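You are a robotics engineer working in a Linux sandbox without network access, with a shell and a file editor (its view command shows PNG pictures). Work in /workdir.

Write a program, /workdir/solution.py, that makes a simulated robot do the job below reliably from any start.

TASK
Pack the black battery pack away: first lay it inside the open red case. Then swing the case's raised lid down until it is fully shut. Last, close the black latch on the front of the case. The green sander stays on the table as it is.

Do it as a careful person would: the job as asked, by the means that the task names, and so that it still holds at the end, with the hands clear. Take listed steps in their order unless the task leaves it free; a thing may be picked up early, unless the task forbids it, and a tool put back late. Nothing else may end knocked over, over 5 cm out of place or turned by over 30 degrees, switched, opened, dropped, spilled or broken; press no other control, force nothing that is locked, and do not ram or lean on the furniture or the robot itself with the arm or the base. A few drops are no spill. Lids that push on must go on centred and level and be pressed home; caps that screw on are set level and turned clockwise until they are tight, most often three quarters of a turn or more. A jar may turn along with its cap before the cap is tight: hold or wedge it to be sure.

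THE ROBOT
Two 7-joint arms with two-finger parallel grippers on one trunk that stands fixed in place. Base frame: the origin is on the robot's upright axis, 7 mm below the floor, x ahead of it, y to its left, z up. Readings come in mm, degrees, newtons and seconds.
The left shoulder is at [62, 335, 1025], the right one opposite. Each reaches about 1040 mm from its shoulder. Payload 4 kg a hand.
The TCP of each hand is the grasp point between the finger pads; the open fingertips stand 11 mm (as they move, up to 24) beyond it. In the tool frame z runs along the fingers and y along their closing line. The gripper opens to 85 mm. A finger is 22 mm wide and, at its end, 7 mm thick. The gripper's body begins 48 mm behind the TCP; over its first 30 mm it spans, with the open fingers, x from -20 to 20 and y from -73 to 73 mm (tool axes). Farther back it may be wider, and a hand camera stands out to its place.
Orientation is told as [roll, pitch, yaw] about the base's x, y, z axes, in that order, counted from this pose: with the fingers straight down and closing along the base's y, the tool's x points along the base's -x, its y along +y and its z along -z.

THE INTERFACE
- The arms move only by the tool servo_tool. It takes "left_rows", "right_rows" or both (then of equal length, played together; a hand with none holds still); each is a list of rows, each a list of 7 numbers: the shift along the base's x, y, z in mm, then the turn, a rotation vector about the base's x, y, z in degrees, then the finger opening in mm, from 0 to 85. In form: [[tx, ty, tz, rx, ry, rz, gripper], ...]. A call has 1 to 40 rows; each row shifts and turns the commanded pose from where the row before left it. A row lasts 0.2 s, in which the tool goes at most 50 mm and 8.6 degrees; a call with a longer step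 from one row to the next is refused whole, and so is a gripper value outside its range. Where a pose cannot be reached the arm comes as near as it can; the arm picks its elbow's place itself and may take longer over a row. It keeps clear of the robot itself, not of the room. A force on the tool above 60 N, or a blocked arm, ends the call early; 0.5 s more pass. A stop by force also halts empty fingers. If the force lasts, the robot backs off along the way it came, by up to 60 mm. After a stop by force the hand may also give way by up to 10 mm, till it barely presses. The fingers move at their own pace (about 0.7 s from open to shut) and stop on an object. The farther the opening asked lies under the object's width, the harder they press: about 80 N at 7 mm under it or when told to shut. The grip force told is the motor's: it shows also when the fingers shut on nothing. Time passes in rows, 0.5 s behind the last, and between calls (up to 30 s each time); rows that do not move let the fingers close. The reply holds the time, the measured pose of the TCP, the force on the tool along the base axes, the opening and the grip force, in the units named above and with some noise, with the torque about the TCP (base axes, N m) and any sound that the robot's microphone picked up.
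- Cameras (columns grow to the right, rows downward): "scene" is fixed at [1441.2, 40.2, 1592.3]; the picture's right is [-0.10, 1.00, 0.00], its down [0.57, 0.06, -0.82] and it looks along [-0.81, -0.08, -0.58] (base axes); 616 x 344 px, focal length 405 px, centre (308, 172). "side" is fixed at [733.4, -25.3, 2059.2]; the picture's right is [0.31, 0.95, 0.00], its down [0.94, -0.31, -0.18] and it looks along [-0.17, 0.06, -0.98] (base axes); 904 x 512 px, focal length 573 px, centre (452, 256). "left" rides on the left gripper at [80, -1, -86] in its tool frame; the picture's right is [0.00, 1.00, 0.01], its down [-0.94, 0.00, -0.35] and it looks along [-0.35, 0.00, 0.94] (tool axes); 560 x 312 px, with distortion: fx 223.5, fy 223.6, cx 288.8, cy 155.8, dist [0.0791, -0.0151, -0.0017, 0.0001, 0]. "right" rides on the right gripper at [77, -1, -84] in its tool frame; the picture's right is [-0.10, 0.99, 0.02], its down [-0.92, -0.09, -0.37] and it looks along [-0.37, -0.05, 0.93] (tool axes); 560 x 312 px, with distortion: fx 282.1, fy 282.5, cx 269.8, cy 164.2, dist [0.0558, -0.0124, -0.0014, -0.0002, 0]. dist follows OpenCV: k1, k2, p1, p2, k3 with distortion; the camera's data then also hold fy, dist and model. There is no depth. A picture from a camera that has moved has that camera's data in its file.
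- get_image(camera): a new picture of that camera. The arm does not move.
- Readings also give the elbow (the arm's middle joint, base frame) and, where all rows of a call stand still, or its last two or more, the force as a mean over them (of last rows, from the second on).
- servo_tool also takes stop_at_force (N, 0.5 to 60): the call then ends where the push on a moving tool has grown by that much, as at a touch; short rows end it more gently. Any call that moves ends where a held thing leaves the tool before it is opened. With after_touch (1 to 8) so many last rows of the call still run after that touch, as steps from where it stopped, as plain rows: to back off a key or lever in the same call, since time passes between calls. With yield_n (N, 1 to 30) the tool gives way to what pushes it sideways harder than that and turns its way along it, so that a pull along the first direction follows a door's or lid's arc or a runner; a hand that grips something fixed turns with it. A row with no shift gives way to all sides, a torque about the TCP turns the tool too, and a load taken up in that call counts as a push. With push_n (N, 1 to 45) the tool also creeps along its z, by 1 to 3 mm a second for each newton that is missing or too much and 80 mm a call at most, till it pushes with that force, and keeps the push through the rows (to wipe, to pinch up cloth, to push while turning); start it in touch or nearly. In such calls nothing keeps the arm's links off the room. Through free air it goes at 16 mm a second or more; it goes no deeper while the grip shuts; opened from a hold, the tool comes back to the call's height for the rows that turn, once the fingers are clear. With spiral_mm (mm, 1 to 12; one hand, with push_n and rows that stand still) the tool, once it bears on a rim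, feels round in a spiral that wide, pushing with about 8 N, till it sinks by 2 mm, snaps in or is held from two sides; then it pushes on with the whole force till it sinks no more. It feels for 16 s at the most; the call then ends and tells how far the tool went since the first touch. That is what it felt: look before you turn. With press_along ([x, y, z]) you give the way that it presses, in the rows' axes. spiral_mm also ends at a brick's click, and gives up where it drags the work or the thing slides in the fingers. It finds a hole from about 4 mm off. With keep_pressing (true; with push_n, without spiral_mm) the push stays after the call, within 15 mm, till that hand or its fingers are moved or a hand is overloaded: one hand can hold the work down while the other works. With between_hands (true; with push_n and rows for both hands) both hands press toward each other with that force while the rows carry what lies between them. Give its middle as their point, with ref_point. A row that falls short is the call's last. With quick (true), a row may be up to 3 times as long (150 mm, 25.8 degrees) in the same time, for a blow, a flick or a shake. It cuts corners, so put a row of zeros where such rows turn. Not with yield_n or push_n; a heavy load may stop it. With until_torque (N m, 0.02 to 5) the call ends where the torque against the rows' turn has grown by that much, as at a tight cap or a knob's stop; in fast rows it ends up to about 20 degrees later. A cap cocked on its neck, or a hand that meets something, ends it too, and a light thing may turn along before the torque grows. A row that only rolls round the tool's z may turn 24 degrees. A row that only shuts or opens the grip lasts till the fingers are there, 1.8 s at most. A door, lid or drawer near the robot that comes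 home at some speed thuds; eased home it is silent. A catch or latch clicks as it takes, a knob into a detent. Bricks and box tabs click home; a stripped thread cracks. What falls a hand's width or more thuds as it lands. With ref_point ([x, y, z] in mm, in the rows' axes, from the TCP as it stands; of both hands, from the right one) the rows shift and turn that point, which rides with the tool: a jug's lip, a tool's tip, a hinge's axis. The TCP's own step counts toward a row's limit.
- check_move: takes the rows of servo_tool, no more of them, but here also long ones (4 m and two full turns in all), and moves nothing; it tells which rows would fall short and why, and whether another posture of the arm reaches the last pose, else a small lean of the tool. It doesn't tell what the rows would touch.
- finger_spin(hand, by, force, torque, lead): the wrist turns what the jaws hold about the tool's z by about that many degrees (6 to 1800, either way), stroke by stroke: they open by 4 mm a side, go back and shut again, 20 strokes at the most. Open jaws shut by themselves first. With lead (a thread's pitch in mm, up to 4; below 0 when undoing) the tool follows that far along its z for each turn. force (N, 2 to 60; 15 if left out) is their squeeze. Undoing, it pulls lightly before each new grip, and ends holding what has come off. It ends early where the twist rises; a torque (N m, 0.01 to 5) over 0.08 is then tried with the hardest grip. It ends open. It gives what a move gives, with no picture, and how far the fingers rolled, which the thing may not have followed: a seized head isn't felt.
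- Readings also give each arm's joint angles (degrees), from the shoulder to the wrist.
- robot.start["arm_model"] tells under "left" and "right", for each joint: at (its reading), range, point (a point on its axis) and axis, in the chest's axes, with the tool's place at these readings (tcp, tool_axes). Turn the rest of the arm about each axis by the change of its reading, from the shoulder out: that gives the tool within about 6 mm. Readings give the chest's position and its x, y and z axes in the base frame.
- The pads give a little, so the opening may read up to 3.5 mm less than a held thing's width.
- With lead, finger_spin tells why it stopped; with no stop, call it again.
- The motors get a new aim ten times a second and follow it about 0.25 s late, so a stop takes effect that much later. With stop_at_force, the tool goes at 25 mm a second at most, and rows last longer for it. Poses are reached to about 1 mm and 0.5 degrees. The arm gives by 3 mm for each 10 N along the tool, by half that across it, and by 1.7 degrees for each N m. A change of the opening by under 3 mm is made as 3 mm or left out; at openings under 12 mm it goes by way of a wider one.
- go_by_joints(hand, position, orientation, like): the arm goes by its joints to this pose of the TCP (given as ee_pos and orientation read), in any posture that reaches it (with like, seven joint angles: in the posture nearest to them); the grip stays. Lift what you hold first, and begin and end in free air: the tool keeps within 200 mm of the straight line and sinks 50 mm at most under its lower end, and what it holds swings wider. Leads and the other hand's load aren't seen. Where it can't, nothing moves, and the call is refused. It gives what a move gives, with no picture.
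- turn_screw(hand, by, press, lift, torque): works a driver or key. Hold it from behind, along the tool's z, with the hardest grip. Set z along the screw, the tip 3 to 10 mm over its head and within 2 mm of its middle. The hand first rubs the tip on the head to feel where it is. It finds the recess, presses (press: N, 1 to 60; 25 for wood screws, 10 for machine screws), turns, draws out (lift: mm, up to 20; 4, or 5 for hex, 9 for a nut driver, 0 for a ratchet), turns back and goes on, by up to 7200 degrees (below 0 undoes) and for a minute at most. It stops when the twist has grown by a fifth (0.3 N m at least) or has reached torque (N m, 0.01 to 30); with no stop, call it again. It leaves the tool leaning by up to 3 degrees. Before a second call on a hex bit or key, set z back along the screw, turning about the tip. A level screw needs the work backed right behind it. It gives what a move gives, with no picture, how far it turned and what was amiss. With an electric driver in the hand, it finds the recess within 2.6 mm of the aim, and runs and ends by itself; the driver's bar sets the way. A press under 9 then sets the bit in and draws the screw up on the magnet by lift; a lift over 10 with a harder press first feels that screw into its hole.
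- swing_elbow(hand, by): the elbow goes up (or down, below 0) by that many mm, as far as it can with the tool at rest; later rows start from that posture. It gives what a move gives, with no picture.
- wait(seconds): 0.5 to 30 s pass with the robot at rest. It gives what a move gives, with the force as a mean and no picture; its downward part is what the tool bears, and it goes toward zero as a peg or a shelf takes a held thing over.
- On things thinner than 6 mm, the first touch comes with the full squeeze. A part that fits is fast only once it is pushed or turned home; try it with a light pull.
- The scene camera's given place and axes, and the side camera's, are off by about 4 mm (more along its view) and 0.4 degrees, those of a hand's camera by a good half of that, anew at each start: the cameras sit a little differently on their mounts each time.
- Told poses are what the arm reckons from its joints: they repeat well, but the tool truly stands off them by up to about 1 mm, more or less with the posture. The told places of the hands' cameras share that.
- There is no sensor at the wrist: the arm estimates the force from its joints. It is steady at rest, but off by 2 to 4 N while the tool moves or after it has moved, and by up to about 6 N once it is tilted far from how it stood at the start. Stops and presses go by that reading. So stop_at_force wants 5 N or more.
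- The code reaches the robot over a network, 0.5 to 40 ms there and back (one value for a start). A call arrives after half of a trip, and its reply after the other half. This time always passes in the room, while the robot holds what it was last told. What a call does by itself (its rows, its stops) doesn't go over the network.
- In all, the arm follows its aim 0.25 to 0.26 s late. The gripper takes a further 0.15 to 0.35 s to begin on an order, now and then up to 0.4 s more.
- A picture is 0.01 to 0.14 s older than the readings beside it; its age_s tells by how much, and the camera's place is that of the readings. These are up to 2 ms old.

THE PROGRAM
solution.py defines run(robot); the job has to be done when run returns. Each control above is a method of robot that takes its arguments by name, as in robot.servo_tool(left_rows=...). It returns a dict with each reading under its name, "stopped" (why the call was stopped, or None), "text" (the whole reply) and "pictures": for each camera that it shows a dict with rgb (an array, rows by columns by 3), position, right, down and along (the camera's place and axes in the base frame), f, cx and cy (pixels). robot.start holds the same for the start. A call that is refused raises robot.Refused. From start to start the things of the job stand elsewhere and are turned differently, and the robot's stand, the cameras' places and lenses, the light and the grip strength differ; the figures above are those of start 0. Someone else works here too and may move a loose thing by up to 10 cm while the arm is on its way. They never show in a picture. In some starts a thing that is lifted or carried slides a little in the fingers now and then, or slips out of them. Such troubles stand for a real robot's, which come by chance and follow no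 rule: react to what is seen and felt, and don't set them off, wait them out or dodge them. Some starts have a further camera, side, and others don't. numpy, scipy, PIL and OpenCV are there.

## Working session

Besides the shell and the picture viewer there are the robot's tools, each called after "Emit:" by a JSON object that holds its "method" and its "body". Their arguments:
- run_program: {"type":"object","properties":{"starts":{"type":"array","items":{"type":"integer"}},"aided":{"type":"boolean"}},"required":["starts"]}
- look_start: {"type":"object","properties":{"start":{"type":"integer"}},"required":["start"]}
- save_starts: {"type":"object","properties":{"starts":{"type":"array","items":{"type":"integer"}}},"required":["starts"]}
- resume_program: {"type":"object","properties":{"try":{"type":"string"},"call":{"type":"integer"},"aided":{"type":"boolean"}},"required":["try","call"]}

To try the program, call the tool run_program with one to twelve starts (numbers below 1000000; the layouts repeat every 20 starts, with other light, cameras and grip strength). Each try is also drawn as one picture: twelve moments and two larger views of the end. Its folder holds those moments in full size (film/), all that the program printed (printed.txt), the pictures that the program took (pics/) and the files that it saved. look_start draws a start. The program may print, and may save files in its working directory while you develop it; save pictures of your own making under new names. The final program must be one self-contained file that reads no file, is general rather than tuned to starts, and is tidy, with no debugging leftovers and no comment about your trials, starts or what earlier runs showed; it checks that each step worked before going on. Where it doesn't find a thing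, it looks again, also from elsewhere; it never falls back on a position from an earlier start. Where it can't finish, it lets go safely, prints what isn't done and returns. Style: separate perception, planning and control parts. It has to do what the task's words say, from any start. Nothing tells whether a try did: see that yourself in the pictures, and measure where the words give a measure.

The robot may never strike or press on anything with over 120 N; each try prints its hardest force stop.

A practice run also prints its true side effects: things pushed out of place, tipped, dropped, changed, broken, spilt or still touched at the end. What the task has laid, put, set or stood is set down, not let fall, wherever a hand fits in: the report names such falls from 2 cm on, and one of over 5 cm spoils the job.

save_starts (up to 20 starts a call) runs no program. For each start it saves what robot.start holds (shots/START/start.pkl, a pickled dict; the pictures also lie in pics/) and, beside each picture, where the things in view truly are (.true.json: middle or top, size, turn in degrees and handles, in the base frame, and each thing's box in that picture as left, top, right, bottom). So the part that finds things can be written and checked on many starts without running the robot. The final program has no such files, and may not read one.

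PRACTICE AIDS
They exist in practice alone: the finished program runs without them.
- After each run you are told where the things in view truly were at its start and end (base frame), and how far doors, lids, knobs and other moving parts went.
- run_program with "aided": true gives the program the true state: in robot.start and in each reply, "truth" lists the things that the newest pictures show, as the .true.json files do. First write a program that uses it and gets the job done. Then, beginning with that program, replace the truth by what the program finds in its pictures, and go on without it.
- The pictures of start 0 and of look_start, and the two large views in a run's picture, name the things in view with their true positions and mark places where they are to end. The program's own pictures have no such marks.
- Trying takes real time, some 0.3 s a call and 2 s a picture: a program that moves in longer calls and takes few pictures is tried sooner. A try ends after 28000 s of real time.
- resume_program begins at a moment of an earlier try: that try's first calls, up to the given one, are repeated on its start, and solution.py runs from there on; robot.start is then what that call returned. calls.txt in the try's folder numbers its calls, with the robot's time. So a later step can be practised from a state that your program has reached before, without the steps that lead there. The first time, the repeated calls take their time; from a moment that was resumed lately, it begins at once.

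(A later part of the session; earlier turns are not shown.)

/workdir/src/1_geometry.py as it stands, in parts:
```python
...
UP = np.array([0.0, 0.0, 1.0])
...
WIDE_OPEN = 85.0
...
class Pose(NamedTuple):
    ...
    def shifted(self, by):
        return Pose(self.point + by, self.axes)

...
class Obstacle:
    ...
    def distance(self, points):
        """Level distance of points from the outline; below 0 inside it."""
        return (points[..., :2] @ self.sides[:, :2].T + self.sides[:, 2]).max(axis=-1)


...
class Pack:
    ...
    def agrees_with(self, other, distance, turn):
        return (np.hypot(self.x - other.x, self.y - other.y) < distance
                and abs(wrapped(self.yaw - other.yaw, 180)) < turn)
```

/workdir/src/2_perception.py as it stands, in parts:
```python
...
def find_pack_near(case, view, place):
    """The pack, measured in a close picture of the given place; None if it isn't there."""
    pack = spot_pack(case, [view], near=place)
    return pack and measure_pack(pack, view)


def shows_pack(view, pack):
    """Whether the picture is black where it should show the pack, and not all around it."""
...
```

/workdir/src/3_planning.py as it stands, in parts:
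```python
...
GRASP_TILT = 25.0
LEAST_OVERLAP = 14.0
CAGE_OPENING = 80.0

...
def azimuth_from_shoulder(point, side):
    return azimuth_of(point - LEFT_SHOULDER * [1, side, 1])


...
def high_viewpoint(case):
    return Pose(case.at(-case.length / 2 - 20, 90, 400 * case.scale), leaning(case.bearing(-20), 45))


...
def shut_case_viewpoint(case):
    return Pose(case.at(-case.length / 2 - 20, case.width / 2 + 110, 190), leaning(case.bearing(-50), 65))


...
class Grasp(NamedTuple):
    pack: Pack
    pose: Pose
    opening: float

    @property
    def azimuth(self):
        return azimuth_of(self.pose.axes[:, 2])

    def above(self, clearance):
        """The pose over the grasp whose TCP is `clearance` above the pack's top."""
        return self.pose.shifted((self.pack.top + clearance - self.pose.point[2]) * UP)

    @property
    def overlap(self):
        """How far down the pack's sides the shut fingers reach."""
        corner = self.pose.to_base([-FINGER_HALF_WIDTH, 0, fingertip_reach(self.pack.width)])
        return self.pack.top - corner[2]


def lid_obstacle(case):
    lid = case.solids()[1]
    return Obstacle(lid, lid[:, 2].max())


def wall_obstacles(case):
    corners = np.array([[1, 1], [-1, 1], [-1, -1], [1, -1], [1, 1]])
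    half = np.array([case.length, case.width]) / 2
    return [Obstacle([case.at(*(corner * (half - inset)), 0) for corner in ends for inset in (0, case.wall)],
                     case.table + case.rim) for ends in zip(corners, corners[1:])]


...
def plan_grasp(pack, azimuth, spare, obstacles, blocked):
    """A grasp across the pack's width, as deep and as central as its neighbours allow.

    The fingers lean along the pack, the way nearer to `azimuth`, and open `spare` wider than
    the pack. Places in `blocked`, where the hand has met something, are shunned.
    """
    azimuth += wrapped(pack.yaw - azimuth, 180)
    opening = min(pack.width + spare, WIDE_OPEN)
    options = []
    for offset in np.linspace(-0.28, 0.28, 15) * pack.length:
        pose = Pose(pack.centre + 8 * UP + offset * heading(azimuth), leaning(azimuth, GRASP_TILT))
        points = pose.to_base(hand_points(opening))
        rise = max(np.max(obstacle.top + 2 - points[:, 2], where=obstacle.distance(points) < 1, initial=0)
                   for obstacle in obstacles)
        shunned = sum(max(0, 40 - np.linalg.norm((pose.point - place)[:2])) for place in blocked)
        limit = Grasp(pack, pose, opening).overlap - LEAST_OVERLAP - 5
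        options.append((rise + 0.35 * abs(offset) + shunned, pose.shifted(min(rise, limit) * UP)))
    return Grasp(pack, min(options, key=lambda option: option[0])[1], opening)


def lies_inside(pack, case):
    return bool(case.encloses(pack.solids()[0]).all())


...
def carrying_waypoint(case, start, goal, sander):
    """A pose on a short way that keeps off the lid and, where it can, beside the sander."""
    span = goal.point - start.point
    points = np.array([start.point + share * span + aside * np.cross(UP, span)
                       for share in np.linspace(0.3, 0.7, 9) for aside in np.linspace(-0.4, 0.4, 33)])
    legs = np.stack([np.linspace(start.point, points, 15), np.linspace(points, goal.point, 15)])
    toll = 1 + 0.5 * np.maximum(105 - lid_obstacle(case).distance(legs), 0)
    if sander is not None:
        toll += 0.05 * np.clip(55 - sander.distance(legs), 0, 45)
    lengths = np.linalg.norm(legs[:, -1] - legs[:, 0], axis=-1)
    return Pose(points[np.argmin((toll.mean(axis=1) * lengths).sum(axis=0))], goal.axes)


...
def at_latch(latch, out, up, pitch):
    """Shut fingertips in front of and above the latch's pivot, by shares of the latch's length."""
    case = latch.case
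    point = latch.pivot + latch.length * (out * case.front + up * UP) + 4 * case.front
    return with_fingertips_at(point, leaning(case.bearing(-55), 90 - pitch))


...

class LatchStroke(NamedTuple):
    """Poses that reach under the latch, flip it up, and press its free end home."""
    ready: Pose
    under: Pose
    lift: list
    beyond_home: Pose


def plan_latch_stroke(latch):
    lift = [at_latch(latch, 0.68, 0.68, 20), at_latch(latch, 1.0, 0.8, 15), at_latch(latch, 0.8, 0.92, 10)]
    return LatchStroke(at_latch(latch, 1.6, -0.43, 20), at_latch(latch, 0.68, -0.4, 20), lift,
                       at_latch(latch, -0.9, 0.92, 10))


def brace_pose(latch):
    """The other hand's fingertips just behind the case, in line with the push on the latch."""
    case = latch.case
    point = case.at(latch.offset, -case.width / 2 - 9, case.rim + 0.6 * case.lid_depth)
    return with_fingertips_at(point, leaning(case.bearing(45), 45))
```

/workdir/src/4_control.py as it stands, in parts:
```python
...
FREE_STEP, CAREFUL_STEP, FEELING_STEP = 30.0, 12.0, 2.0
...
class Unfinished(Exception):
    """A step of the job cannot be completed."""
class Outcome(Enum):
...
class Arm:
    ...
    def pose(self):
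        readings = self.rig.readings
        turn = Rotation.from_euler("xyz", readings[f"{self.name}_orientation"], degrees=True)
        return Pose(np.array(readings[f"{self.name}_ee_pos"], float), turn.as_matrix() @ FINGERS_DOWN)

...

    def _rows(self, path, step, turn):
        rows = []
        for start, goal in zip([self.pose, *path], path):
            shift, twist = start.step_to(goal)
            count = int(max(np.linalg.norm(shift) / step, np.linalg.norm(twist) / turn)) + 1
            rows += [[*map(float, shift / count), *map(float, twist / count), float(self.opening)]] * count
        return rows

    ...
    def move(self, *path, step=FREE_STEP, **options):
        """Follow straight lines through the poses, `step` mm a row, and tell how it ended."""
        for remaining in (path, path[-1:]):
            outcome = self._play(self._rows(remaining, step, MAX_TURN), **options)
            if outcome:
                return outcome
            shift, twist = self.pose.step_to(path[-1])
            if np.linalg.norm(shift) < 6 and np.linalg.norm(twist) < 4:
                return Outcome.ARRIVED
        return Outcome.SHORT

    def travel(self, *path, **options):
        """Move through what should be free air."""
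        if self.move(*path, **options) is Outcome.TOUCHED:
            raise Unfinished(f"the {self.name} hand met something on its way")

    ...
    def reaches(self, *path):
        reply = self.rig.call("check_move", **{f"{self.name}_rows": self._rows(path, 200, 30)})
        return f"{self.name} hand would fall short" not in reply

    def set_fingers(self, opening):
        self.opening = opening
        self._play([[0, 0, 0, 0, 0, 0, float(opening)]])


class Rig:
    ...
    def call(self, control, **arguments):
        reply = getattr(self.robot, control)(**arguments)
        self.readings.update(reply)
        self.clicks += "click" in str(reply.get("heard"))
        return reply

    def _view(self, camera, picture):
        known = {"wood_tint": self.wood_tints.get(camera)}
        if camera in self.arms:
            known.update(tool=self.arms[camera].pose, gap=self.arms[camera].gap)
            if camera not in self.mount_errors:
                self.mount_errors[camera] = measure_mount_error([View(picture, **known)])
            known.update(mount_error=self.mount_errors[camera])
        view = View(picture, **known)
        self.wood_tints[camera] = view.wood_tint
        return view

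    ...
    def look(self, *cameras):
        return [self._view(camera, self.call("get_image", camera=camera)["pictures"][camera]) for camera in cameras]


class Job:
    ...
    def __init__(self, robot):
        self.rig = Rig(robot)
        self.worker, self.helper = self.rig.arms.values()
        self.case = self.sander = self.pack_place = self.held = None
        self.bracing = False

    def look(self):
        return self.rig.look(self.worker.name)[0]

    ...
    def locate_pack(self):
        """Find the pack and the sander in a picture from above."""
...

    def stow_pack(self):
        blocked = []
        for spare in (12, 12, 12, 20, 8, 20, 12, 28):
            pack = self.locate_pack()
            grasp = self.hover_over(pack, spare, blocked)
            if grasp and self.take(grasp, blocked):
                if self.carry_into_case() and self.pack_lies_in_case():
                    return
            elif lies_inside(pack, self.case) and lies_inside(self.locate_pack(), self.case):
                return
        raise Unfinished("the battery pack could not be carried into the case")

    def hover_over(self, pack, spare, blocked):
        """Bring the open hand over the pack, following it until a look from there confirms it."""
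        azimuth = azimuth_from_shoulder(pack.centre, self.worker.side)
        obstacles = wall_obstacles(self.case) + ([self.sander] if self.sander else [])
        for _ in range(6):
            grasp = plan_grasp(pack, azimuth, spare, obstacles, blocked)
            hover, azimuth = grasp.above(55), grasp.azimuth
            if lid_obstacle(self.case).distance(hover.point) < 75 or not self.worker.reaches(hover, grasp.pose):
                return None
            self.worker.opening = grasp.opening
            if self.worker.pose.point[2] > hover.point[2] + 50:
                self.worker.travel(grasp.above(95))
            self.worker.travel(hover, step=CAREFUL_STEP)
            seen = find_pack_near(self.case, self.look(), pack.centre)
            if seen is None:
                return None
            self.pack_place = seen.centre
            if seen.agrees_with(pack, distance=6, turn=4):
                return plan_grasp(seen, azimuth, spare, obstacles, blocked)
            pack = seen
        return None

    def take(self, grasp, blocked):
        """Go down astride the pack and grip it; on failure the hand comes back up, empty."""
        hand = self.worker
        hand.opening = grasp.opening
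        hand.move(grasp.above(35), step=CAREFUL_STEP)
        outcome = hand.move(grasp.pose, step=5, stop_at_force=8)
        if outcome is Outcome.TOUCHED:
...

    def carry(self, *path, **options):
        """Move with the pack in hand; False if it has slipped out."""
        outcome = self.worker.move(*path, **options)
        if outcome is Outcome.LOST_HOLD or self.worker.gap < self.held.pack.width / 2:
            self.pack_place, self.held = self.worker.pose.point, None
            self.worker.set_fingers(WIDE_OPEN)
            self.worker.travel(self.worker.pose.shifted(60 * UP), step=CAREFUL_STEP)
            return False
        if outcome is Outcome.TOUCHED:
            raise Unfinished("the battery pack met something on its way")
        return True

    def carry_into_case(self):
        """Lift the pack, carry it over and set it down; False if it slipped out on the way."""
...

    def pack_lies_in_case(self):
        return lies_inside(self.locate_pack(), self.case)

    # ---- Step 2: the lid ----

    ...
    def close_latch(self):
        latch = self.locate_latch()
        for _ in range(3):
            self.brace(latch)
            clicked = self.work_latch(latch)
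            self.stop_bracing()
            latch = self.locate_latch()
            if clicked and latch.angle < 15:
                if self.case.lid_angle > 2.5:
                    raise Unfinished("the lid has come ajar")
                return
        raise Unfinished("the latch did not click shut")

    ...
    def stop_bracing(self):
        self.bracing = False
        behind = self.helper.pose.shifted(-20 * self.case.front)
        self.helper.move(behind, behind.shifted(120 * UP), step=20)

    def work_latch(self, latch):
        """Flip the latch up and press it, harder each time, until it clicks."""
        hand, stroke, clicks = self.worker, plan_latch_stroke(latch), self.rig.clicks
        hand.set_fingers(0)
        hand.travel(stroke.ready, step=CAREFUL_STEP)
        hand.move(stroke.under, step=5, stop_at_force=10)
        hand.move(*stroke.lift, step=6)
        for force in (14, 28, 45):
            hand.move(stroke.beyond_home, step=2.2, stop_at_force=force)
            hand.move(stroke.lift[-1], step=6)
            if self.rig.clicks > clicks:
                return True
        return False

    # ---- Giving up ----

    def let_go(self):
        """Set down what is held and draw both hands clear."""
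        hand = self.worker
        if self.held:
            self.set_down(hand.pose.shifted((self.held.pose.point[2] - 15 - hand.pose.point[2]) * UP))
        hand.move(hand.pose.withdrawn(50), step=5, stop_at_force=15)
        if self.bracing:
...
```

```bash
        _log(_where(), h[0].upper(), r['time'], np.array(r[h + '_ee_pos']), 'F', np.array(r[h + '_wrist_force']), 'gap', r[h + '_finger_gap'], 'J', np.round(r[h + '_joint angles']).astype(int), a.get('stop_at_force', ''), ('STOP ' + r['stopped'][11:70]) if r['stopped'] else '', r.get('heard', ''), 'OUT-OF-REACH' * any('reach' in k for k in r))
    return r
Rig.call = _call2
_run = run
def run(robot):
    for t in robot.start.get('truth') or []: _TH[t['name']] = t
    for c, p in robot.start['pictures'].items(): _DATA.append(('start', c, p, dict(_TH), {k: v for k, v in robot.start.items() if k not in ('pictures', 'truth', 'text')}))
    try: _run(robot)
    finally: _pk.dump(_DATA, open('data.pkl', 'wb'))
E
cat > dev/mk.sh <<'E'
cd /workdir; cat src/*.py dev/shim.py $@ > solution.py; python -c "import solution"; rm -rf __pycache__
E
sh dev/mk.sh; cd dev; cat > t_reach.py <<'E'
from lib import *
for i in range(20):
    s,th=load(i); o,u,v,sc=case_truth(th); c=S.Case(*o,S.azimuth_of(u),sc,lid_angle=105); b=th['battery pack']
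    pk=S.Pack(*b['centre'][:2],b['foot_top_z'][0],b['yaw'],*b['size'])
    g=S.plan_grasp(pk,S.azimuth_from_shoulder(pk.centre,1),12,S.wall_obstacles(c),[]); g=g._replace(pose=g.pose.shifted(20*UP+28*S.heading(g.azimuth)))
    def d(p,sd=1): return int(np.linalg.norm(p.point-310*p.axes[:,2]-[62,335*sd,1025]))
    def e(p,sd=1): return int(np.linalg.norm(p.point-310*p.axes[:,2]-[62,335*sd,1446]))
    rest=S.resting_pose(c,g); top=S.at_carrying_height(c,g,rest); l=S.Latch(c,-115*sc,80)
    P=dict(high=S.high_viewpoint(c),tv=S.table_viewpoint(c,pk.centre),top=top,tvin=S.table_viewpoint(c,rest.point),open=S.open_case_viewpoint(c),cage=S.astride_lid(c,105),shut=S.shut_case_viewpoint(c),press=S.on_lid_top(c).shifted(60*UP))
    print(i,int(g.azimuth),{k:(d(p),e(p)) for k,p in P.items()},d(S.brace_pose(l).shifted(250*UP),-1))
E
python t_reach.py
```

```text
0 -101 {'high': (595, 444), 'tv': (554, 501), 'top': (698, 707), 'tvin': (636, 632), 'open': (503, 447), 'cage': (591, 621), 'shut': (558, 647), 'press': (582, 590)} 577
1 30 {'high': (464, 408), 'tv': (503, 519), 'top': (613, 685), 'tvin': (549, 607), 'open': (415, 468), 'cage': (558, 669), 'shut': (447, 615), 'press': (479, 566)} 512
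2 3 {'high': (574, 430), 'tv': (592, 553), 'top': (682, 699), 'tvin': (619, 624), 'open': (488, 444), 'cage': (588, 628), 'shut': (533, 633), 'press': (561, 579)} 589
3 -4 {'high': (575, 406), 'tv': (588, 537), 'top': (671, 678), 'tvin': (609, 604), 'open': (490, 424), 'cage': (601, 625), 'shut': (505, 600), 'press': (545, 550)} 613
4 -77 {'high': (506, 424), 'tv': (486, 487), 'top': (624, 682), 'tvin': (560, 605), 'open': (408, 434), 'cage': (480, 585), 'shut': (557, 689), 'press': (527, 593)} 536
5 -99 {'high': (624, 470), 'tv': (556, 499), 'top': (725, 730), 'tvin': (662, 655), 'open': (528, 465), 'cage': (607, 628), 'shut': (588, 670), 'press': (612, 614)} 585
6 5 {'high': (570, 397), 'tv': (572, 517), 'top': (665, 670), 'tvin': (603, 596), 'open': (488, 421), 'cage': (606, 629), 'shut': (488, 584), 'press': (536, 539)} 632
7 -5 {'high': (515, 430), 'tv': (569, 569), 'top': (652, 706), 'tvin': (588, 630), 'open': (447, 467), 'cage': (565, 654), 'shut': (505, 646), 'press': (527, 590)} 517
8 -88 {'high': (570, 422), 'tv': (578, 535), 'top': (677, 693), 'tvin': (615, 618), 'open': (487, 439), 'cage': (591, 629), 'shut': (521, 622), 'press': (554, 570)} 530
9 -78 {'high': (510, 431), 'tv': (537, 535), 'top': (637, 692), 'tvin': (573, 614), 'open': (423, 448), 'cage': (507, 607), 'shut': (544, 676), 'press': (531, 594)} 523
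10 -71 {'high': (515, 443), 'tv': (509, 512), 'top': (646, 703), 'tvin': (581, 626), 'open': (429, 460), 'cage': (513, 616), 'shut': (553, 686), 'press': (540, 606)} 540
11 -64 {'high': (470, 405), 'tv': (484, 493), 'top': (611, 678), 'tvin': (547, 600), 'open': (406, 451), 'cage': (530, 639), 'shut': (476, 631), 'press': (488, 567)} 495
12 -110 {'high': (502, 420), 'tv': (532, 529), 'top': (633, 688), 'tvin': (570, 610), 'open': (425, 449), 'cage': (529, 625), 'shut': (513, 650), 'press': (517, 581)} 480
13 -78 {'high': (505, 432), 'tv': (526, 531), 'top': (638, 699), 'tvin': (574, 621), 'open': (424, 457), 'cage': (521, 623), 'shut': (533, 672), 'press': (527, 596)} 410
14 -118 {'high': (543, 452), 'tv': (539, 527), 'top': (675, 719), 'tvin': (611, 642), 'open': (466, 475), 'cage': (565, 645), 'shut': (542, 667), 'press': (557, 608)} 527
15 -36 {'high': (574, 425), 'tv': (571, 525), 'top': (661, 676), 'tvin': (600, 601), 'open': (462, 411), 'cage': (516, 557), 'shut': (583, 673), 'press': (568, 582)} 566
16 -97 {'high': (485, 434), 'tv': (538, 553), 'top': (624, 696), 'tvin': (559, 617), 'open': (406, 461), 'cage': (500, 622), 'shut': (531, 680), 'press': (516, 599)} 471
17 -91 {'high': (612, 448), 'tv': (616, 561), 'top': (716, 718), 'tvin': (654, 644), 'open': (536, 469), 'cage': (654, 670), 'shut': (520, 607), 'press': (583, 582)} 642
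18 -78 {'high': (534, 396), 'tv': (544, 515), 'top': (646, 676), 'tvin': (584, 600), 'open': (459, 431), 'cage': (583, 636), 'shut': (480, 601), 'press': (517, 550)} 528
19 -87 {'high': (443, 339), 'tv': (492, 491), 'top': (564, 625), 'tvin': (501, 549), 'open': (380, 402), 'cage': (527, 621), 'shut': (410, 574), 'press': (432, 506)} 505
```

```bash
cd /workdir && sed -i 's/case.at(-case.length \/ 2 - 20, 90, 400 \* case.scale)/case.at(-case.length \/ 2 + 10, 90, 380 * case.scale)/' src/3_planning.py && sh dev/mk.sh
```

```text
(no output)
```

Emit:
{"method": "run_program", "body": {"starts": [23,33,25], "aided": true}}

```text
start 23: the program ran to its end; ended at 121 s after 59 calls; force stops 0; side effects: none; picture: runs/008_start23/film.png
truly, at the start (base frame, mm): battery pack middle [412.0, -126.0, 814.0], turned 175.0 degrees; red router bit case top [867.0, 66.0, 795.0], turned 177.0 degrees; router bit case lid middle [854.0, -156.0, 994.0], turned to 105.0 degrees (shut 0.0, open 105.0); router bit case latch middle [754.0, 249.0, 839.0], turned to 80.0 degrees (shut 0.0, open 80.0)
truly, at the end (base frame, mm): battery pack middle [781.0, 98.0, 821.0], turned 163.0 degrees; red router bit case top [867.0, 58.0, 795.0], turned 178.0 degrees; router bit case lid middle [867.0, 58.0, 895.0], turned to -0.0 degrees (shut 0.0, open 105.0); router bit case latch middle [751.0, 219.0, 855.0], turned to 0.0 degrees (shut 0.0, open 80.0); detail sander pad middle [640.0, 119.0, 833.0], turned to 0.0 degrees (shut 0.0, open 360.0); detail sander switch middle [571.0, 63.0, 859.0], turned to -0.0 degrees (shut 0.0, open 36.0); detail sander middle [540.0, 33.0, 821.0], turned -49.0 degrees; router bit case middle [868.0, 83.0,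 824.0], turned 178.0 degrees; timber batten middle [1027.0, -208.0, 799.0], turned 169.0 degrees; timber stud middle [1102.0, -283.0, 842.0], turned -5.0 degrees
truly, parts that move: router bit case lid turns from 0 (shut) to 105 (open) degrees: 105 at the start, -0 to 105 on the way, -0 at the end; router bit case latch turns from 0 (shut) to 80 (open) degrees: 80 at the start, -0 to 80 on the way, 0 at the end; detail sander pad turns from 0 (shut) to 360 (open) degrees: 0 at the start, 0 to 0 on the way, 0 at the end; detail sander switch turns from 0 (shut) to 36 (open) degrees: -0 at the start, -0 to -0 on the way, -0 at the end
The battery pack is in the case, the lid is shut and the latch is closed.

start 33: the program ran to its end; ended at 115 s after 60 calls; force stops 0; side effects: none; picture: runs/008_start33/film.png
truly, at the start (base frame, mm): battery pack middle [318.0, -148.0, 738.0], turned -78.0 degrees; red router bit case top [750.0, -122.0, 721.0], turned 157.0 degrees; router bit case lid middle [672.0, -307.0, 900.0], turned to 105.0 degrees (shut 0.0, open 105.0); router bit case latch middle [710.0, 66.0, 760.0], turned to 80.0 degrees (shut 0.0, open 80.0); detail sander switch middle [496.0, -66.0, 778.0], turned to -0.0 degrees (shut 0.0, open 36.0); detail sander middle [463.0, -88.0, 744.0], turned -59.0 degrees
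truly, at the end (base frame, mm): battery pack middle [678.0, -65.0, 744.0], turned -31.0 degrees; red router bit case top [748.0, -130.0, 721.0], turned 158.0 degrees; router bit case lid middle [748.0, -130.0, 811.0], turned to -0.0 degrees (shut 0.0, open 105.0); router bit case latch middle [698.0, 42.0, 775.0], turned to 0.0 degrees (shut 0.0, open 80.0); detail sander switch middle [496.0, -66.0, 778.0], turned to -0.0 degrees (shut 0.0, open 36.0); detail sander pad middle [565.0, -25.0, 755.0], turned to 0.0 degrees (shut 0.0, open 360.0); detail sander middle [463.0, -88.0, 744.0], turned -59.0 degrees; router bit case middle [757.0, -109.0, 747.0], turned 158.0 degrees; timber batten middle [862.0, -370.0, 724.0], turned 159.0 degrees; timber stud middle [913.0, -451.0, 763.0], turned -15.0 degrees
truly, parts that move: router bit case lid turns from 0 (shut) to 105 (open) degrees: 105 at the start, -0 to 105 on the way, -0 at the end; router bit case latch turns from 0 (shut) to 80 (open) degrees: 80 at the start, -0 to 80 on the way, 0 at the end; detail sander switch turns from 0 (shut) to 36 (open) degrees: -0 at the start, -0 to -0 on the way, -0 at the end; detail sander pad turns from 0 (shut) to 360 (open) degrees: 0 at the start, 0 to 0 on the way, 0 at the end
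The battery pack is in the case, the lid is shut and the latch is closed.

start 25: the program ran to its end; ended at 108 s after 53 calls; force stops 0; side effects: none; picture: runs/008_start25/film.png
truly, at the start (base frame, mm): battery pack middle [382.0, -100.0, 819.0], turned -99.0 degrees; red router bit case top [884.0, -38.0, 800.0], turned 166.0 degrees; router bit case lid middle [831.0, -253.0, 997.0], turned to 105.0 degrees (shut 0.0, open 105.0); router bit case latch middle [807.0, 161.0, 843.0], turned to 80.0 degrees (shut 0.0, open 80.0)
truly, at the end (base frame, mm): battery pack middle [803.0, 11.0, 825.0], turned -22.0 degrees; red router bit case top [884.0, -46.0, 800.0], turned 167.0 degrees; router bit case lid middle [883.0, -45.0, 899.0], turned to -0.0 degrees (shut 0.0, open 105.0); router bit case latch middle [799.0, 133.0, 859.0], turned to 0.0 degrees (shut 0.0, open 80.0); detail sander switch middle [592.0, -7.0, 863.0], turned to -0.0 degrees (shut 0.0, open 36.0); detail sander pad middle [668.0, 39.0, 838.0], turned to 0.0 degrees (shut 0.0, open 360.0); detail sander middle [557.0, -33.0, 825.0], turned -57.0 degrees; router bit case middle [889.0, -21.0, 828.0], turned 167.0 degrees; timber batten middle [1006.0, -333.0, 804.0], turned 160.0 degrees
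truly, parts that move: router bit case lid turns from 0 (shut) to 105 (open) degrees: 105 at the start, -0 to 105 on the way, -0 at the end; router bit case latch turns from 0 (shut) to 80 (open) degrees: 80 at the start, -0 to 80 on the way, 0 at the end; detail sander pad turns from 0 (shut) to 360 (open) degrees: 0 at the start, 0 to 0 on the way, 0 at the end; detail sander switch turns from 0 (shut) to 36 (open) degrees: -0 at the start, -0 to -0 on the way, -0 at the end
The battery pack is in the case, the lid is shut and the latch is closed.
```

```bash
cd /workdir && cut -c1-175 runs/008_start23/log.txt | sed 's/<stow_pack//; s/<close_latch//; s/<shut_lid//; s/  */ /g'; grep -E 'take|plan_grasp|set_down|work_latch' runs/008_start33/log.txt | cut -c1-175 | sed 's/<stow_pack//; s/<close_latch//; s/  */ /g'
```

```text
 * measure_mount_error [0. 0. 1.]
 * measure_mount_error [ 0.5 -2. 0. ]
 * find_case Case[861.1 69.9 790.1 -3.2 106.8 99.7 98.9 105.2]
survey R 4.5 [ 400.1 -500.4 1250.5] F [ 0.6 -0.8 -1. ] gap 85.3 J [ -8 13 29 55 -7 114 153] 
survey L 12.2 [ 685. 170.1 1196.1] F [-1.7 0.5 -2.3] gap 85.3 J [ 1 17 -12 76 -7 44 15] 
 pic 4 left survey
 pic 5 right survey
 * refine_case Case[865.4 69.1 789.5 -3.1 106.6 99.7 99.3 105.4]
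 * spot_pack Pack[ 410. -120. 789.5 0. 106.6 59.7 51.2]
locate_pack L 17.5 [ 464.8 -97.7 1004.2] F [1.3 0.1 0.2] gap 85.3 J [ 40 30 -13 76 12 60 -18] 
 pic 6 left locate_pack
 * spot_pack Pack[ 422. -124. 789.5 0. 106.6 59.7 51.2]
 * measure_pack Pack[ 410.5 -125.5 789.3 -4.5 105.5 58.2 50.6]
 * plan_grasp Grasp [ 410.5 -125.5 822.6] az -4 off 0 overlap 40 open 70
 check []
hover_over L 19.4 [ 410.5 -125.2 934.8] F [ 1.3 0.3 -0.6] gap 70.5 J [ 71 33 12 89 20 46 -70] 
hover_over L 20.7 [ 410.2 -125.8 894.7] F [ 0.3 0.2 -0.4] gap 70.5 J [ 72 36 13 92 21 41 -72] 
 pic 7 left hover_over
 * spot_pack Pack[ 418. -120. 789.5 0. 106.6 59.7 51.2]
 * measure_pack Pack[ 413.9 -124.9 789. -4.5 103.9 58.1 50.1]
 * plan_grasp Grasp [ 413.9 -124.9 822.1] az -5 off 0 overlap 39 open 70
take L 22.0 [ 413.4 -125. 873.3] F [-1.5 1. -0.6] gap 70.5 J [ 71 38 13 93 21 38 -72] 
take L 24.5 [ 414.1 -125.2 841.4] F [-0.7 1.1 -0.9] gap 70.5 J [ 72 41 14 95 22 32 -75] 8 STOP row 10 (left hand): the force on the tool changed by as muc 
take L 25.2 [ 413.9 -124.9 844. ] F [-0.4 1. -1.6] gap 70.5 J [ 72 41 14 94 21 34 -75] 
 pic 8 left take
 * shows_pack True
take L 27.0 [ 413.9 -124.9 844.2] F [ 0.1 0.4 -1.6] gap 59.5 J [ 72 41 14 94 21 34 -75] 
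carry<carry_into_case L 28.8 [ 414.6 -125. 944.8] F [ 0.1 0.8 -5.8] gap 59.5 J [ 71 32 12 88 19 48 -68] 
carry<carry_into_case L 31.1 [628.4 24.9 943.6] F [-0.6 -1. -5.5] gap 59.5 J [ 30 35 -2 83 11 39 -21] 
 pic 9 scene notice_moved_case<carry_into_case
 pic 10 side notice_moved_case<carry_into_case
 * track_case Case[861.4 66.3 789.6 -3.2 106.7 99.7 99.3 105.1]
carry<carry_into_case L 33.9 [783.7 110. 945.4] F [ 0.4 1.1 -5.1] gap 59.5 J [14 49 -7 55 7 51 -3] 
carry<carry_into_case L 35.7 [783.2 108.9 880.7] F [-0.5 0.1 -3. ] gap 59.5 J [14 53 -6 60 7 43 -3] 
set_down<carry_into_case L 38.5 [783.9 109. 859.4] F [-0.5 0.2 -4.5] gap 59.5 J [14 54 -6 60 7 41 -3] 8 STOP row 11 (left hand): the force on the tool changed by as muc 
set_down<carry_into_case L 41.2 [783.5 109.3 857.1] F [ 0.1 -0.9 -2.2] gap 59.5 J [14 54 -6 62 7 39 -4] 16 STOP row 11 (left hand): the force on the tool changed by as muc 
set_down<carry_into_case L 42.3 [783.6 109.2 857.4] F [ 0.2 -0.2 -1.1] gap 76.4 J [14 54 -6 61 7 40 -3] 
set_down<carry_into_case L 44.0 [782.8 109.2 927.5] F [-0.4 -0.4 -0.9] gap 76.4 J [14 50 -6 55 6 50 -3] 
locate_pack<pack_lies_in_case L 45.3 [733.6 111.3 973.6] F [-0.4 0.7 -1.1] gap 85.3 J [15 38 -6 73 7 39 -5] 
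 pic 11 left locate_pack<pack_lies_in_case
 * spot_pack Pack[786. 112. 795.9 160. 106.6 59.7 51.2]
 * measure_pack Pack[782.7 110.2 795.4 162.5 103.5 56.3 50.1]
swing_lid L 47.4 [ 634. 62.1 1109.3] F [ 0.3 0.6 -2.5] gap 85.3 J [ 34 15 7 98 19 18 -26] 
 pic 12 left update_case<swing_lid
 * track_case Case[867. 67.6 788.8 -2.8 106.5 99.7 99.3 105.5]
swing_lid L 49.7 [ 575.8 -162.6 1127.1] F [-0.2 0.6 -2.1] gap 80.3 J [ 89 41 45 80 52 38 -80] 
 pic 13 left update_case<swing_lid
 * track_case Case[867.5 68.7 787.5 -3. 106.3 99.7 99.3 105. ]
swing_lid L 51.6 [ 632.1 -161.5 1102.7] F [-1.8 1. -1.9] gap 80.3 J [ 82 45 43 76 51 32 -79] 
swing_lid L 53.7 [ 669.4 -161. 1089.3] F [-1.5 0.1 -1.3] gap 80.3 J [ 77 48 42 72 50 30 -78] 8 
swing_lid L 58.4 [695.2 163.5 931.3] F [-1.6 0.2 -3.9] gap 80.3 J [ 49 57 57 124 22 -68 -128] 
swing_lid L 59.3 [689.8 166.6 917.1] F [-0.2 0.8 -2.7] gap 80.3 J [ 48 58 55 125 21 -71 -127] 
swing_lid L 62.1 [687.8 168.4 903.7] F [-4.1 1.9 -0.4] gap 81.6 J [ 47 60 55 125 20 -72 -126] 6 STOP row 12 (left hand): the force on the tool changed by as
swing_lid L 65.4 [664.3 168.4 897.7] F [-0.8 2. -2. ] gap 80.3 J [ 48 60 54 129 18 -76 -125] thud 
swing_lid L 66.9 [637.7 171.1 933.3] F [-1.7 0.7 -2.5] gap 80.3 J [ 50 54 57 134 23 -75 -123] 
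shut_lid L 69.8 [670.3 338.5 977.7] F [-2.4 -0.3 -2.2] gap 85.3 J [ 5 54 58 96 77 -103 -49] 
 pic 14 left update_case
 * track_case Case[867. 67.4 788.6 -2.7 106.4 99.7 99.3 0.6]
locate_latch L 72.0 [745.6 359.8 876.8] F [-1.3 -0.5 -2.8] gap 85.3 J [ -7 71 45 73 69 -100 -49] 
 pic 15 left update_case<locate_latch
 * track_case Case[866.7 67.7 789.1 -2.7 106.4 99.7 99.3 0. ]
 * find_latch Latch -118.5 84.6 [755.7 229.7 835.4]
brace R 78.9 [ 726.9 -121. 1153.1] F [ 1. -1.4 -0.1] gap 85.3 J [ -9 31 -30 66 -9 47 34] 
brace R 81.1 [ 727.1 -120.5 974. ] F [ 0.6 -1.8 -0.4] gap 0.0 J [-13 41 -34 87 -10 19 44] 
brace R 82.8 [ 727.2 -116.1 904.1] F [ 1.3 -1.5 0.8] gap 0.0 J [-13 48 -35 90 -9 10 47] 
brace R 85.5 [727.8 -96.2 904.1] F [ 0.9 -2.1 0.4] gap 0.0 J [ -9 47 -32 90 -9 10 45] 6 
work_latch L 87.2 [745.4 359.6 876.6] F [-1.9 1. -2.4] gap 0.0 J [ -7 71 45 73 69 -100 -49] 
work_latch L 89.0 [746.9 327.3 822.9] F [-0.6 0.2 -1.2] gap 0.0 J [ -4 75 42 75 67 -97 -44] 
work_latch L 91.3 [745.6 284.4 825.5] F [-1. 1.4 -2.4] gap 0.0 J [ 1 73 41 79 66 -95 -43] 10 
work_latch L 94.7 [745.4 291.8 883.3] F [-1.3 0. -2.8] gap 0.0 J [ -3 71 38 80 63 -101 -42] 
work_latch L 100.2 [742.6 252. 883.4] F [-2.4 1.9 -0.5] gap 0.0 J [ 1 70 37 84 61 -99 -40] 14 STOP row 25 (left hand): the force on the tool changed by as m
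work_latch L 102.2 [745.4 290.7 881.5] F [-2.6 -0.7 -2.7] gap 0.0 J [ -4 72 37 79 64 -101 -42] 
work_latch L 110.1 [743.4 233.5 882.7] F [-4.9 23.4 0.6] gap 0.0 J [ 3 69 35 86 61 -97 -39] 28 click 
work_latch L 112.8 [743.2 222.6 882.7] F [-1.6 34.6 1.4] gap 0.0 J [ 4 69 36 87 59 -97 -39] 28 
work_latch L 115.7 [742.1 259.2 881.9] F [-1.9 -0.9 -2. ] gap 0.0 J [ -1 72 37 79 64 -101 -42] 
work_latch L 117.4 [745.5 291.5 882.3] F [-3.3 -0.8 -2.7] gap 0.0 J [ -4 71 37 80 64 -101 -42] 
stop_bracing R 119.7 [ 728.1 -121.8 1023.9] F [ 1.3 -1.6 -1.6] gap 0.0 J [-12 36 -32 83 -9 26 40] 
locate_latch L 121.0 [744.7 361.3 876.6] F [-1.4 -0.2 -1.9] gap 85.3 J [ -7 70 43 73 71 -99 -48] 
 pic 16 left update_case<locate_latch
 * track_case Case[867.7 58.7 789.3 -2. 106.5 99.7 99.3 0.2]
 * find_latch Latch -121.6 2.7 [751.6 219.3 835.7]
 * plan_grasp Grasp [ 310.8 -125.7 744.4] az -76 off -23 overlap 38 open 61
 * plan_grasp Grasp [ 320.9 -201.7 744.8] az -79 off 22 overlap 38 open 64
 * plan_grasp Grasp [ 322.4 -203.6 744.8] az -79 off 26 overlap 36 open 65
take L 22.4 [ 323.2 -202.3 793. ] F [-1.4 -1.8 0.1] gap 64.5 J [ 48 45 -18 101 20 12 2] 
take L 24.9 [ 321.5 -204.1 745.2] F [-0.5 -1.5 0.1] gap 64.5 J [ 51 50 -14 102 20 5 1] 8 
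 pic 9 left take
take L 26.6 [ 322.4 -204.4 745.5] F [-0.8 -1.5 0.2] gap 53.7 J [ 50 50 -14 102 20 6 1] 
set_down<carry_into_case L 39.5 [704.7 -70.9 751.2] F [-1.1 -0.5 -3.1] gap 53.7 J [30 63 -4 63 7 29 -4] 8 STOP row 14 (left hand): the force on the tool changed by as muc 
set_down<carry_into_case L 40.6 [704.8 -71. 751.5] F [-1.3 -0.6 -0.7] gap 71.3 J [30 63 -4 63 7 29 -4] 
set_down<carry_into_case L 42.3 [704.6 -71.4 821.5] F [-0.1 -0.4 1.1] gap 71.3 J [29 57 -5 62 7 36 -4] 
work_latch L 84.4 [738.5 161.7 793.7] F [-0.8 -0.9 1.6] gap 0.0 J [ -6 76 10 60 94 -81 -45] 
work_latch L 86.0 [725.4 136.1 746.2] F [-0.9 -1.8 0.6] gap 0.0 J [ -4 80 9 62 92 -78 -40] 
work_latch L 88.0 [710. 100.2 748. ] F [-2.2 -1. 0.6] gap 0.0 J [ -1 78 9 68 89 -75 -37] 10 
work_latch L 91.3 [711.5 106. 800.7] F [-2.2 -1.8 -0.8] gap 0.0 J [ -5 78 5 67 88 -82 -35] 
work_latch L 96.5 [698.8 74.3 800.9] F [-0.6 -0.5 1. ] gap 0.0 J [ -2 76 4 72 86 -79 -32] 14 STOP row 24 (left hand): the force on the tool changed by as mu
work_latch L 98.3 [711.1 104.8 798.2] F [ 0.1 -1.7 0.6] gap 0.0 J [ -5 79 4 66 88 -82 -36] 
work_latch L 105.2 [693.9 60.1 799.8] F [ 5.9 20.7 3.1] gap 0.0 J [ -2 76 2 75 84 -77 -30] 28 click 
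work_latch L 107.9 [690.2 52.6 799.8] F [11. 32.6 2.7] gap 0.0 J [ -1 75 2 76 83 -76 -29] 28 
work_latch L 110.4 [697.4 74.1 798.8] F [-0.9 -1.8 1.5] gap 0.0 J [ -3 78 3 67 89 -81 -36] 
work_latch L 112.1 [712.9 106.4 799.2] F [-0.3 -1.6 -0.4] gap 0.0 J [ -5 78 4 67 88 -81 -35] 
```

View /workdir/runs/008_start23/film.png

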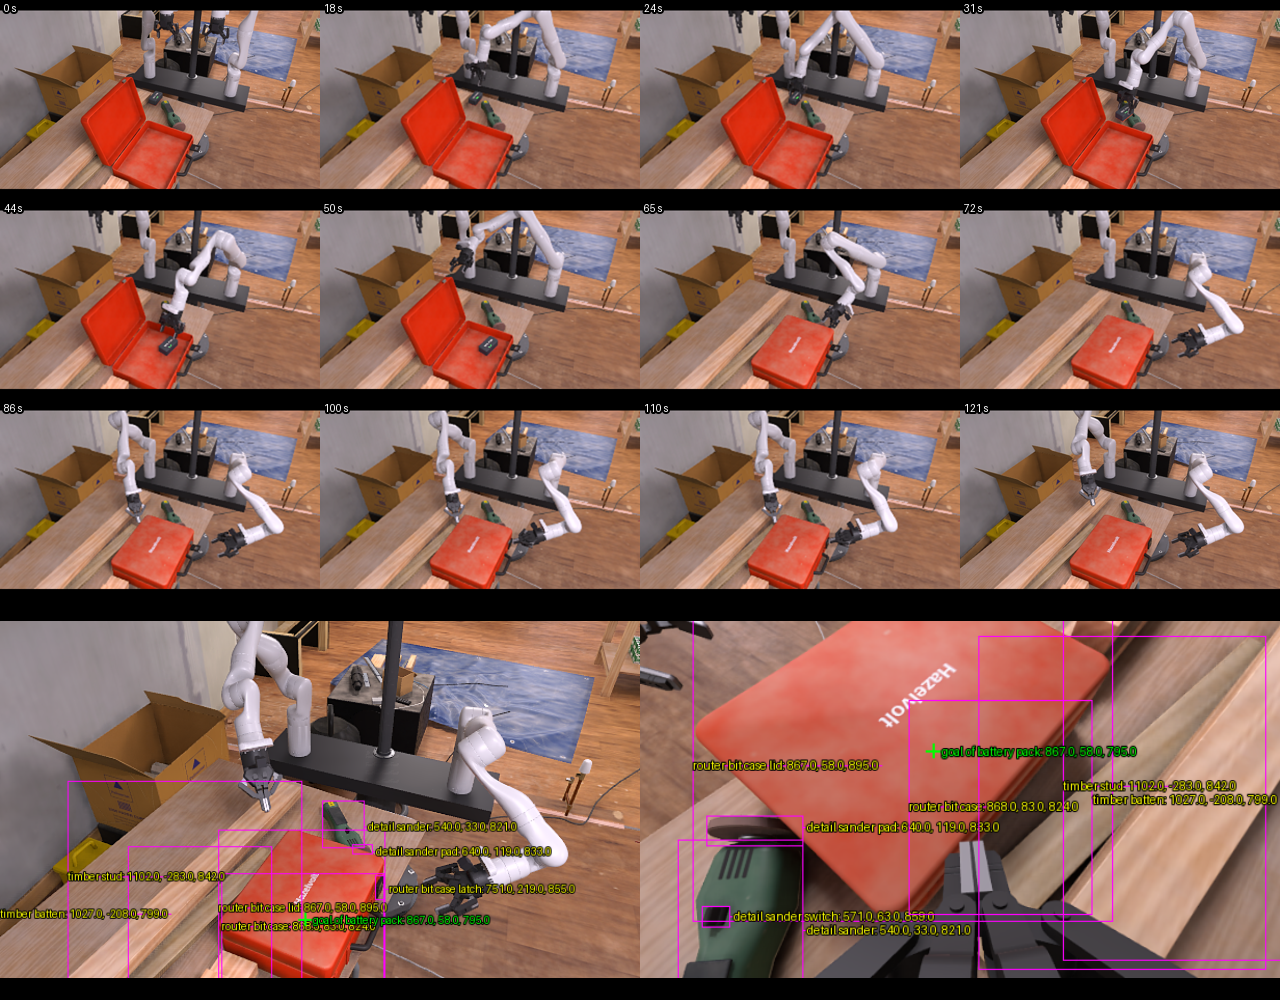

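```bash
cd /workdir && python - <<'E'
p=open('src/3_planning.py').read()
p=p.replace("LEAST_OVERLAP = 14.0\n","GOOD_OVERLAP, LEAST_OVERLAP = 26.0, 14.0\n")
p=p.replace('''    the pack. Places in `blocked`, where the hand has met something, are shunned.
''','''    the pack. `blocked` lists places of the TCP at which the hand has already met something.
''')
p=p.replace('''        shunned = sum(max(0, 40 - np.linalg.norm((pose.point - place)[:2])) for place in blocked)
        limit = Grasp(pack, pose, opening).overlap - LEAST_OVERLAP - 5
        options.append((rise + 0.35 * abs(offset) + shunned, pose.shifted(min(rise, limit) * UP)))
''','''        felt = [place[2] - pose.point[2] for place in blocked if np.linalg.norm((place - pose.point)[:2]) < 23]
        limit = Grasp(pack, pose, opening).overlap - LEAST_OVERLAP - 5
        options.append((max([rise, *felt]) + 0.35 * abs(offset), pose.shifted(min(rise, limit) * UP)))
''')
p=p.replace("np.maximum(105 - lid_obstacle","np.maximum(90 - lid_obstacle")
a=p.index('class LatchStroke'); b=p.index('def brace_pose')
p=p[:a]+'''class LatchStroke(NamedTuple):
    """Poses that reach under the latch, flip it up, and push its free end against the lid."""
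    ready: Pose
    under: Pose
    lift: list
    push: Pose


def plan_latch_stroke(latch):
    lift = [at_latch(latch, 0.68, 0.68, 20), at_latch(latch, 1.0, 0.8, 15), at_latch(latch, 0.8, 0.92, 10)]
    return LatchStroke(at_latch(latch, 1.6, -0.43, 20), at_latch(latch, 0.68, -0.4, 20), lift,
                       at_latch(latch, -0.05, 0.92, 10))


'''+p[b:]
open('src/3_planning.py','w').write(p)

c=open('src/4_control.py').read()
c=c.replace('''        for remaining in (path, path[-1:]):
''','''        for remaining in [path] if "stop_at_force" in options else [path, path[-1:]]:
''')
c=c.replace('''    def _rows(self, path, step, turn):''','''    @property
    def force(self):
        return np.array(self.rig.readings[f"{self.name}_wrist_force"], float)

    def _rows(self, path, step, turn):''')
c=c.replace('''    def _view(self, camera, picture):''','''    def move_together(self, shifts, rows):
        """Shift several hands at once; `shifts` maps an arm to its shift."""
        self.call("servo_tool", **{f"{arm.name}_rows": [[*map(float, shift / rows), 0, 0, 0, arm.opening]] * rows
                                   for arm, shift in shifts.items()})

    def _view(self, camera, picture):''')
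a=c.index('    def stow_pack(self):'); b=c.index('    def carry(self')
c=c[:a]+'''    def stow_pack(self):
        """Lay the pack in the case. One that has dropped in is set down anew, if a hand gets at it."""
        pack = self.locate_pack()
        for _ in range(6):
            picked = self.pick(pack)
            slipped = picked and not self.carry_into_case()
            pack = self.locate_pack()
            if lies_inside(pack, self.case) and not slipped:
                return
        if not lies_inside(pack, self.case):
            raise Unfinished("the battery pack could not be carried into the case")

    def pick(self, pack):
        """Grip the pack, trying along its length where something keeps the fingers from going deep."""
        azimuth, spare, blocked = azimuth_from_shoulder(pack.centre, self.worker.side), 9, []
        for enough in [GOOD_OVERLAP] * 3 + [LEAST_OVERLAP] * 3:
            grasp = self.hover_over(pack, azimuth, spare, blocked)
            if grasp is None:
                return False
            reached = self.go_astride(grasp)
            if shows_pack(self.look(), grasp.pack):
                if reached.overlap < min(enough, grasp.overlap - 4):
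                    blocked.append(reached.pose.point)
                    spare += 8 * (reached.overlap < 4)
                elif self.grip(reached):
                    return True
            self.worker.move(reached.above(55), step=CAREFUL_STEP)
            pack, azimuth = grasp.pack, grasp.azimuth
        return False

    def hover_over(self, pack, azimuth, spare, blocked):
        """Bring the open hand over the pack, following it until a look from there confirms it."""
        obstacles = wall_obstacles(self.case) + ([self.sander] if self.sander else [])
        for _ in range(6):
            grasp = plan_grasp(pack, azimuth, spare, obstacles, blocked)
            hover, azimuth = grasp.above(55), grasp.azimuth
            if lid_obstacle(self.case).distance(hover.point) < 70 or not self.worker.reaches(hover, grasp.pose):
                return None
            self.worker.opening = WIDE_OPEN
            if self.worker.pose.point[2] > hover.point[2] + 50:
                self.worker.travel(grasp.above(95))
            self.worker.travel(hover, step=CAREFUL_STEP)
            seen = find_pack_near(self.case, self.look(), pack.centre)
            if seen is None:
                return None
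            self.pack_place = seen.centre
            if seen.agrees_with(pack, distance=6, turn=4):
                return plan_grasp(seen, azimuth, spare, obstacles, blocked)
            pack = seen
        return None

    def go_astride(self, grasp):
        """Lower the open fingers on both sides of the pack; returns the grasp that was reached."""
        hand = self.worker
        hand.opening = grasp.opening
        hand.move(grasp.above(35), step=5)
        if hand.move(grasp.pose, step=4, stop_at_force=8) is Outcome.TOUCHED:
            hand.move(hand.pose.shifted(2 * UP))
        return grasp._replace(pose=hand.pose)

    def grip(self, grasp):
        hand = self.worker
        hand.set_fingers(0)
        if abs(hand.gap - grasp.pack.width) > 16:
            hand.set_fingers(grasp.opening)
            return False
        self.held = grasp._replace(pose=hand.pose)
        return True

'''+c[b:]
c=c.replace('''    def pack_lies_in_case(self):
        return lies_inside(self.locate_pack(), self.case)

''','')
a=c.index('    def work_latch(self'); b=c.index('    # ---- Giving up')
c=c[:a]+'''    def work_latch(self, latch):
        """Flip the latch up and press it home; tells whether it clicked."""
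        hand, stroke, clicks = self.worker, plan_latch_stroke(latch), self.rig.clicks
        hand.set_fingers(0)
        hand.travel(stroke.ready, step=CAREFUL_STEP)
        hand.move(stroke.under, step=5, stop_at_force=10)
        hand.move(*stroke.lift, step=6)
        hand.move(stroke.push, step=3, stop_at_force=15)
        self.squeeze_case(until=lambda: self.rig.clicks > clicks)
        hand.move(stroke.lift[-1], step=6)
        return self.rig.clicks > clicks

    def squeeze_case(self, until):
        """Press the hands toward each other, a little harder each time, then ease off again."""
        front, depth = self.case.front, 0
        while not until() and depth < 60 and self.worker.force @ front < 44:
            self.rig.move_together({self.worker: -5 * front, self.helper: 5 * front}, rows=3)
            depth += 5
        if depth:
            self.rig.move_together({self.worker: depth * front, self.helper: -depth * front}, rows=depth // 3)

'''+c[b:]
c=c.replace("behind.shifted(120 * UP), step=20)","behind.shifted(180 * UP), step=20)")
c=c.replace('''                    raise Unfinished("the lid has come ajar")
                return''','''                    raise Unfinished("the lid has come ajar")
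                self.worker.move(shut_case_viewpoint(self.case))
                return''')
c=c.replace("self.case = self.sander = self.pack_place = self.held = None","self.case = self.case_view = self.sander = self.pack_place = self.held = None")
open('src/4_control.py','w').write(c)
s=open('dev/shim.py').read()
s=s.replace("'OUT-OF-REACH' *","np.array(r['right_wrist_force']) if len([k for k in a if 'rows' in k]) > 1 else '', 'OUT-OF-REACH' *")
open('dev/shim.py','w').write(s)
E
sh dev/mk.sh
```

```text
(no output)
```

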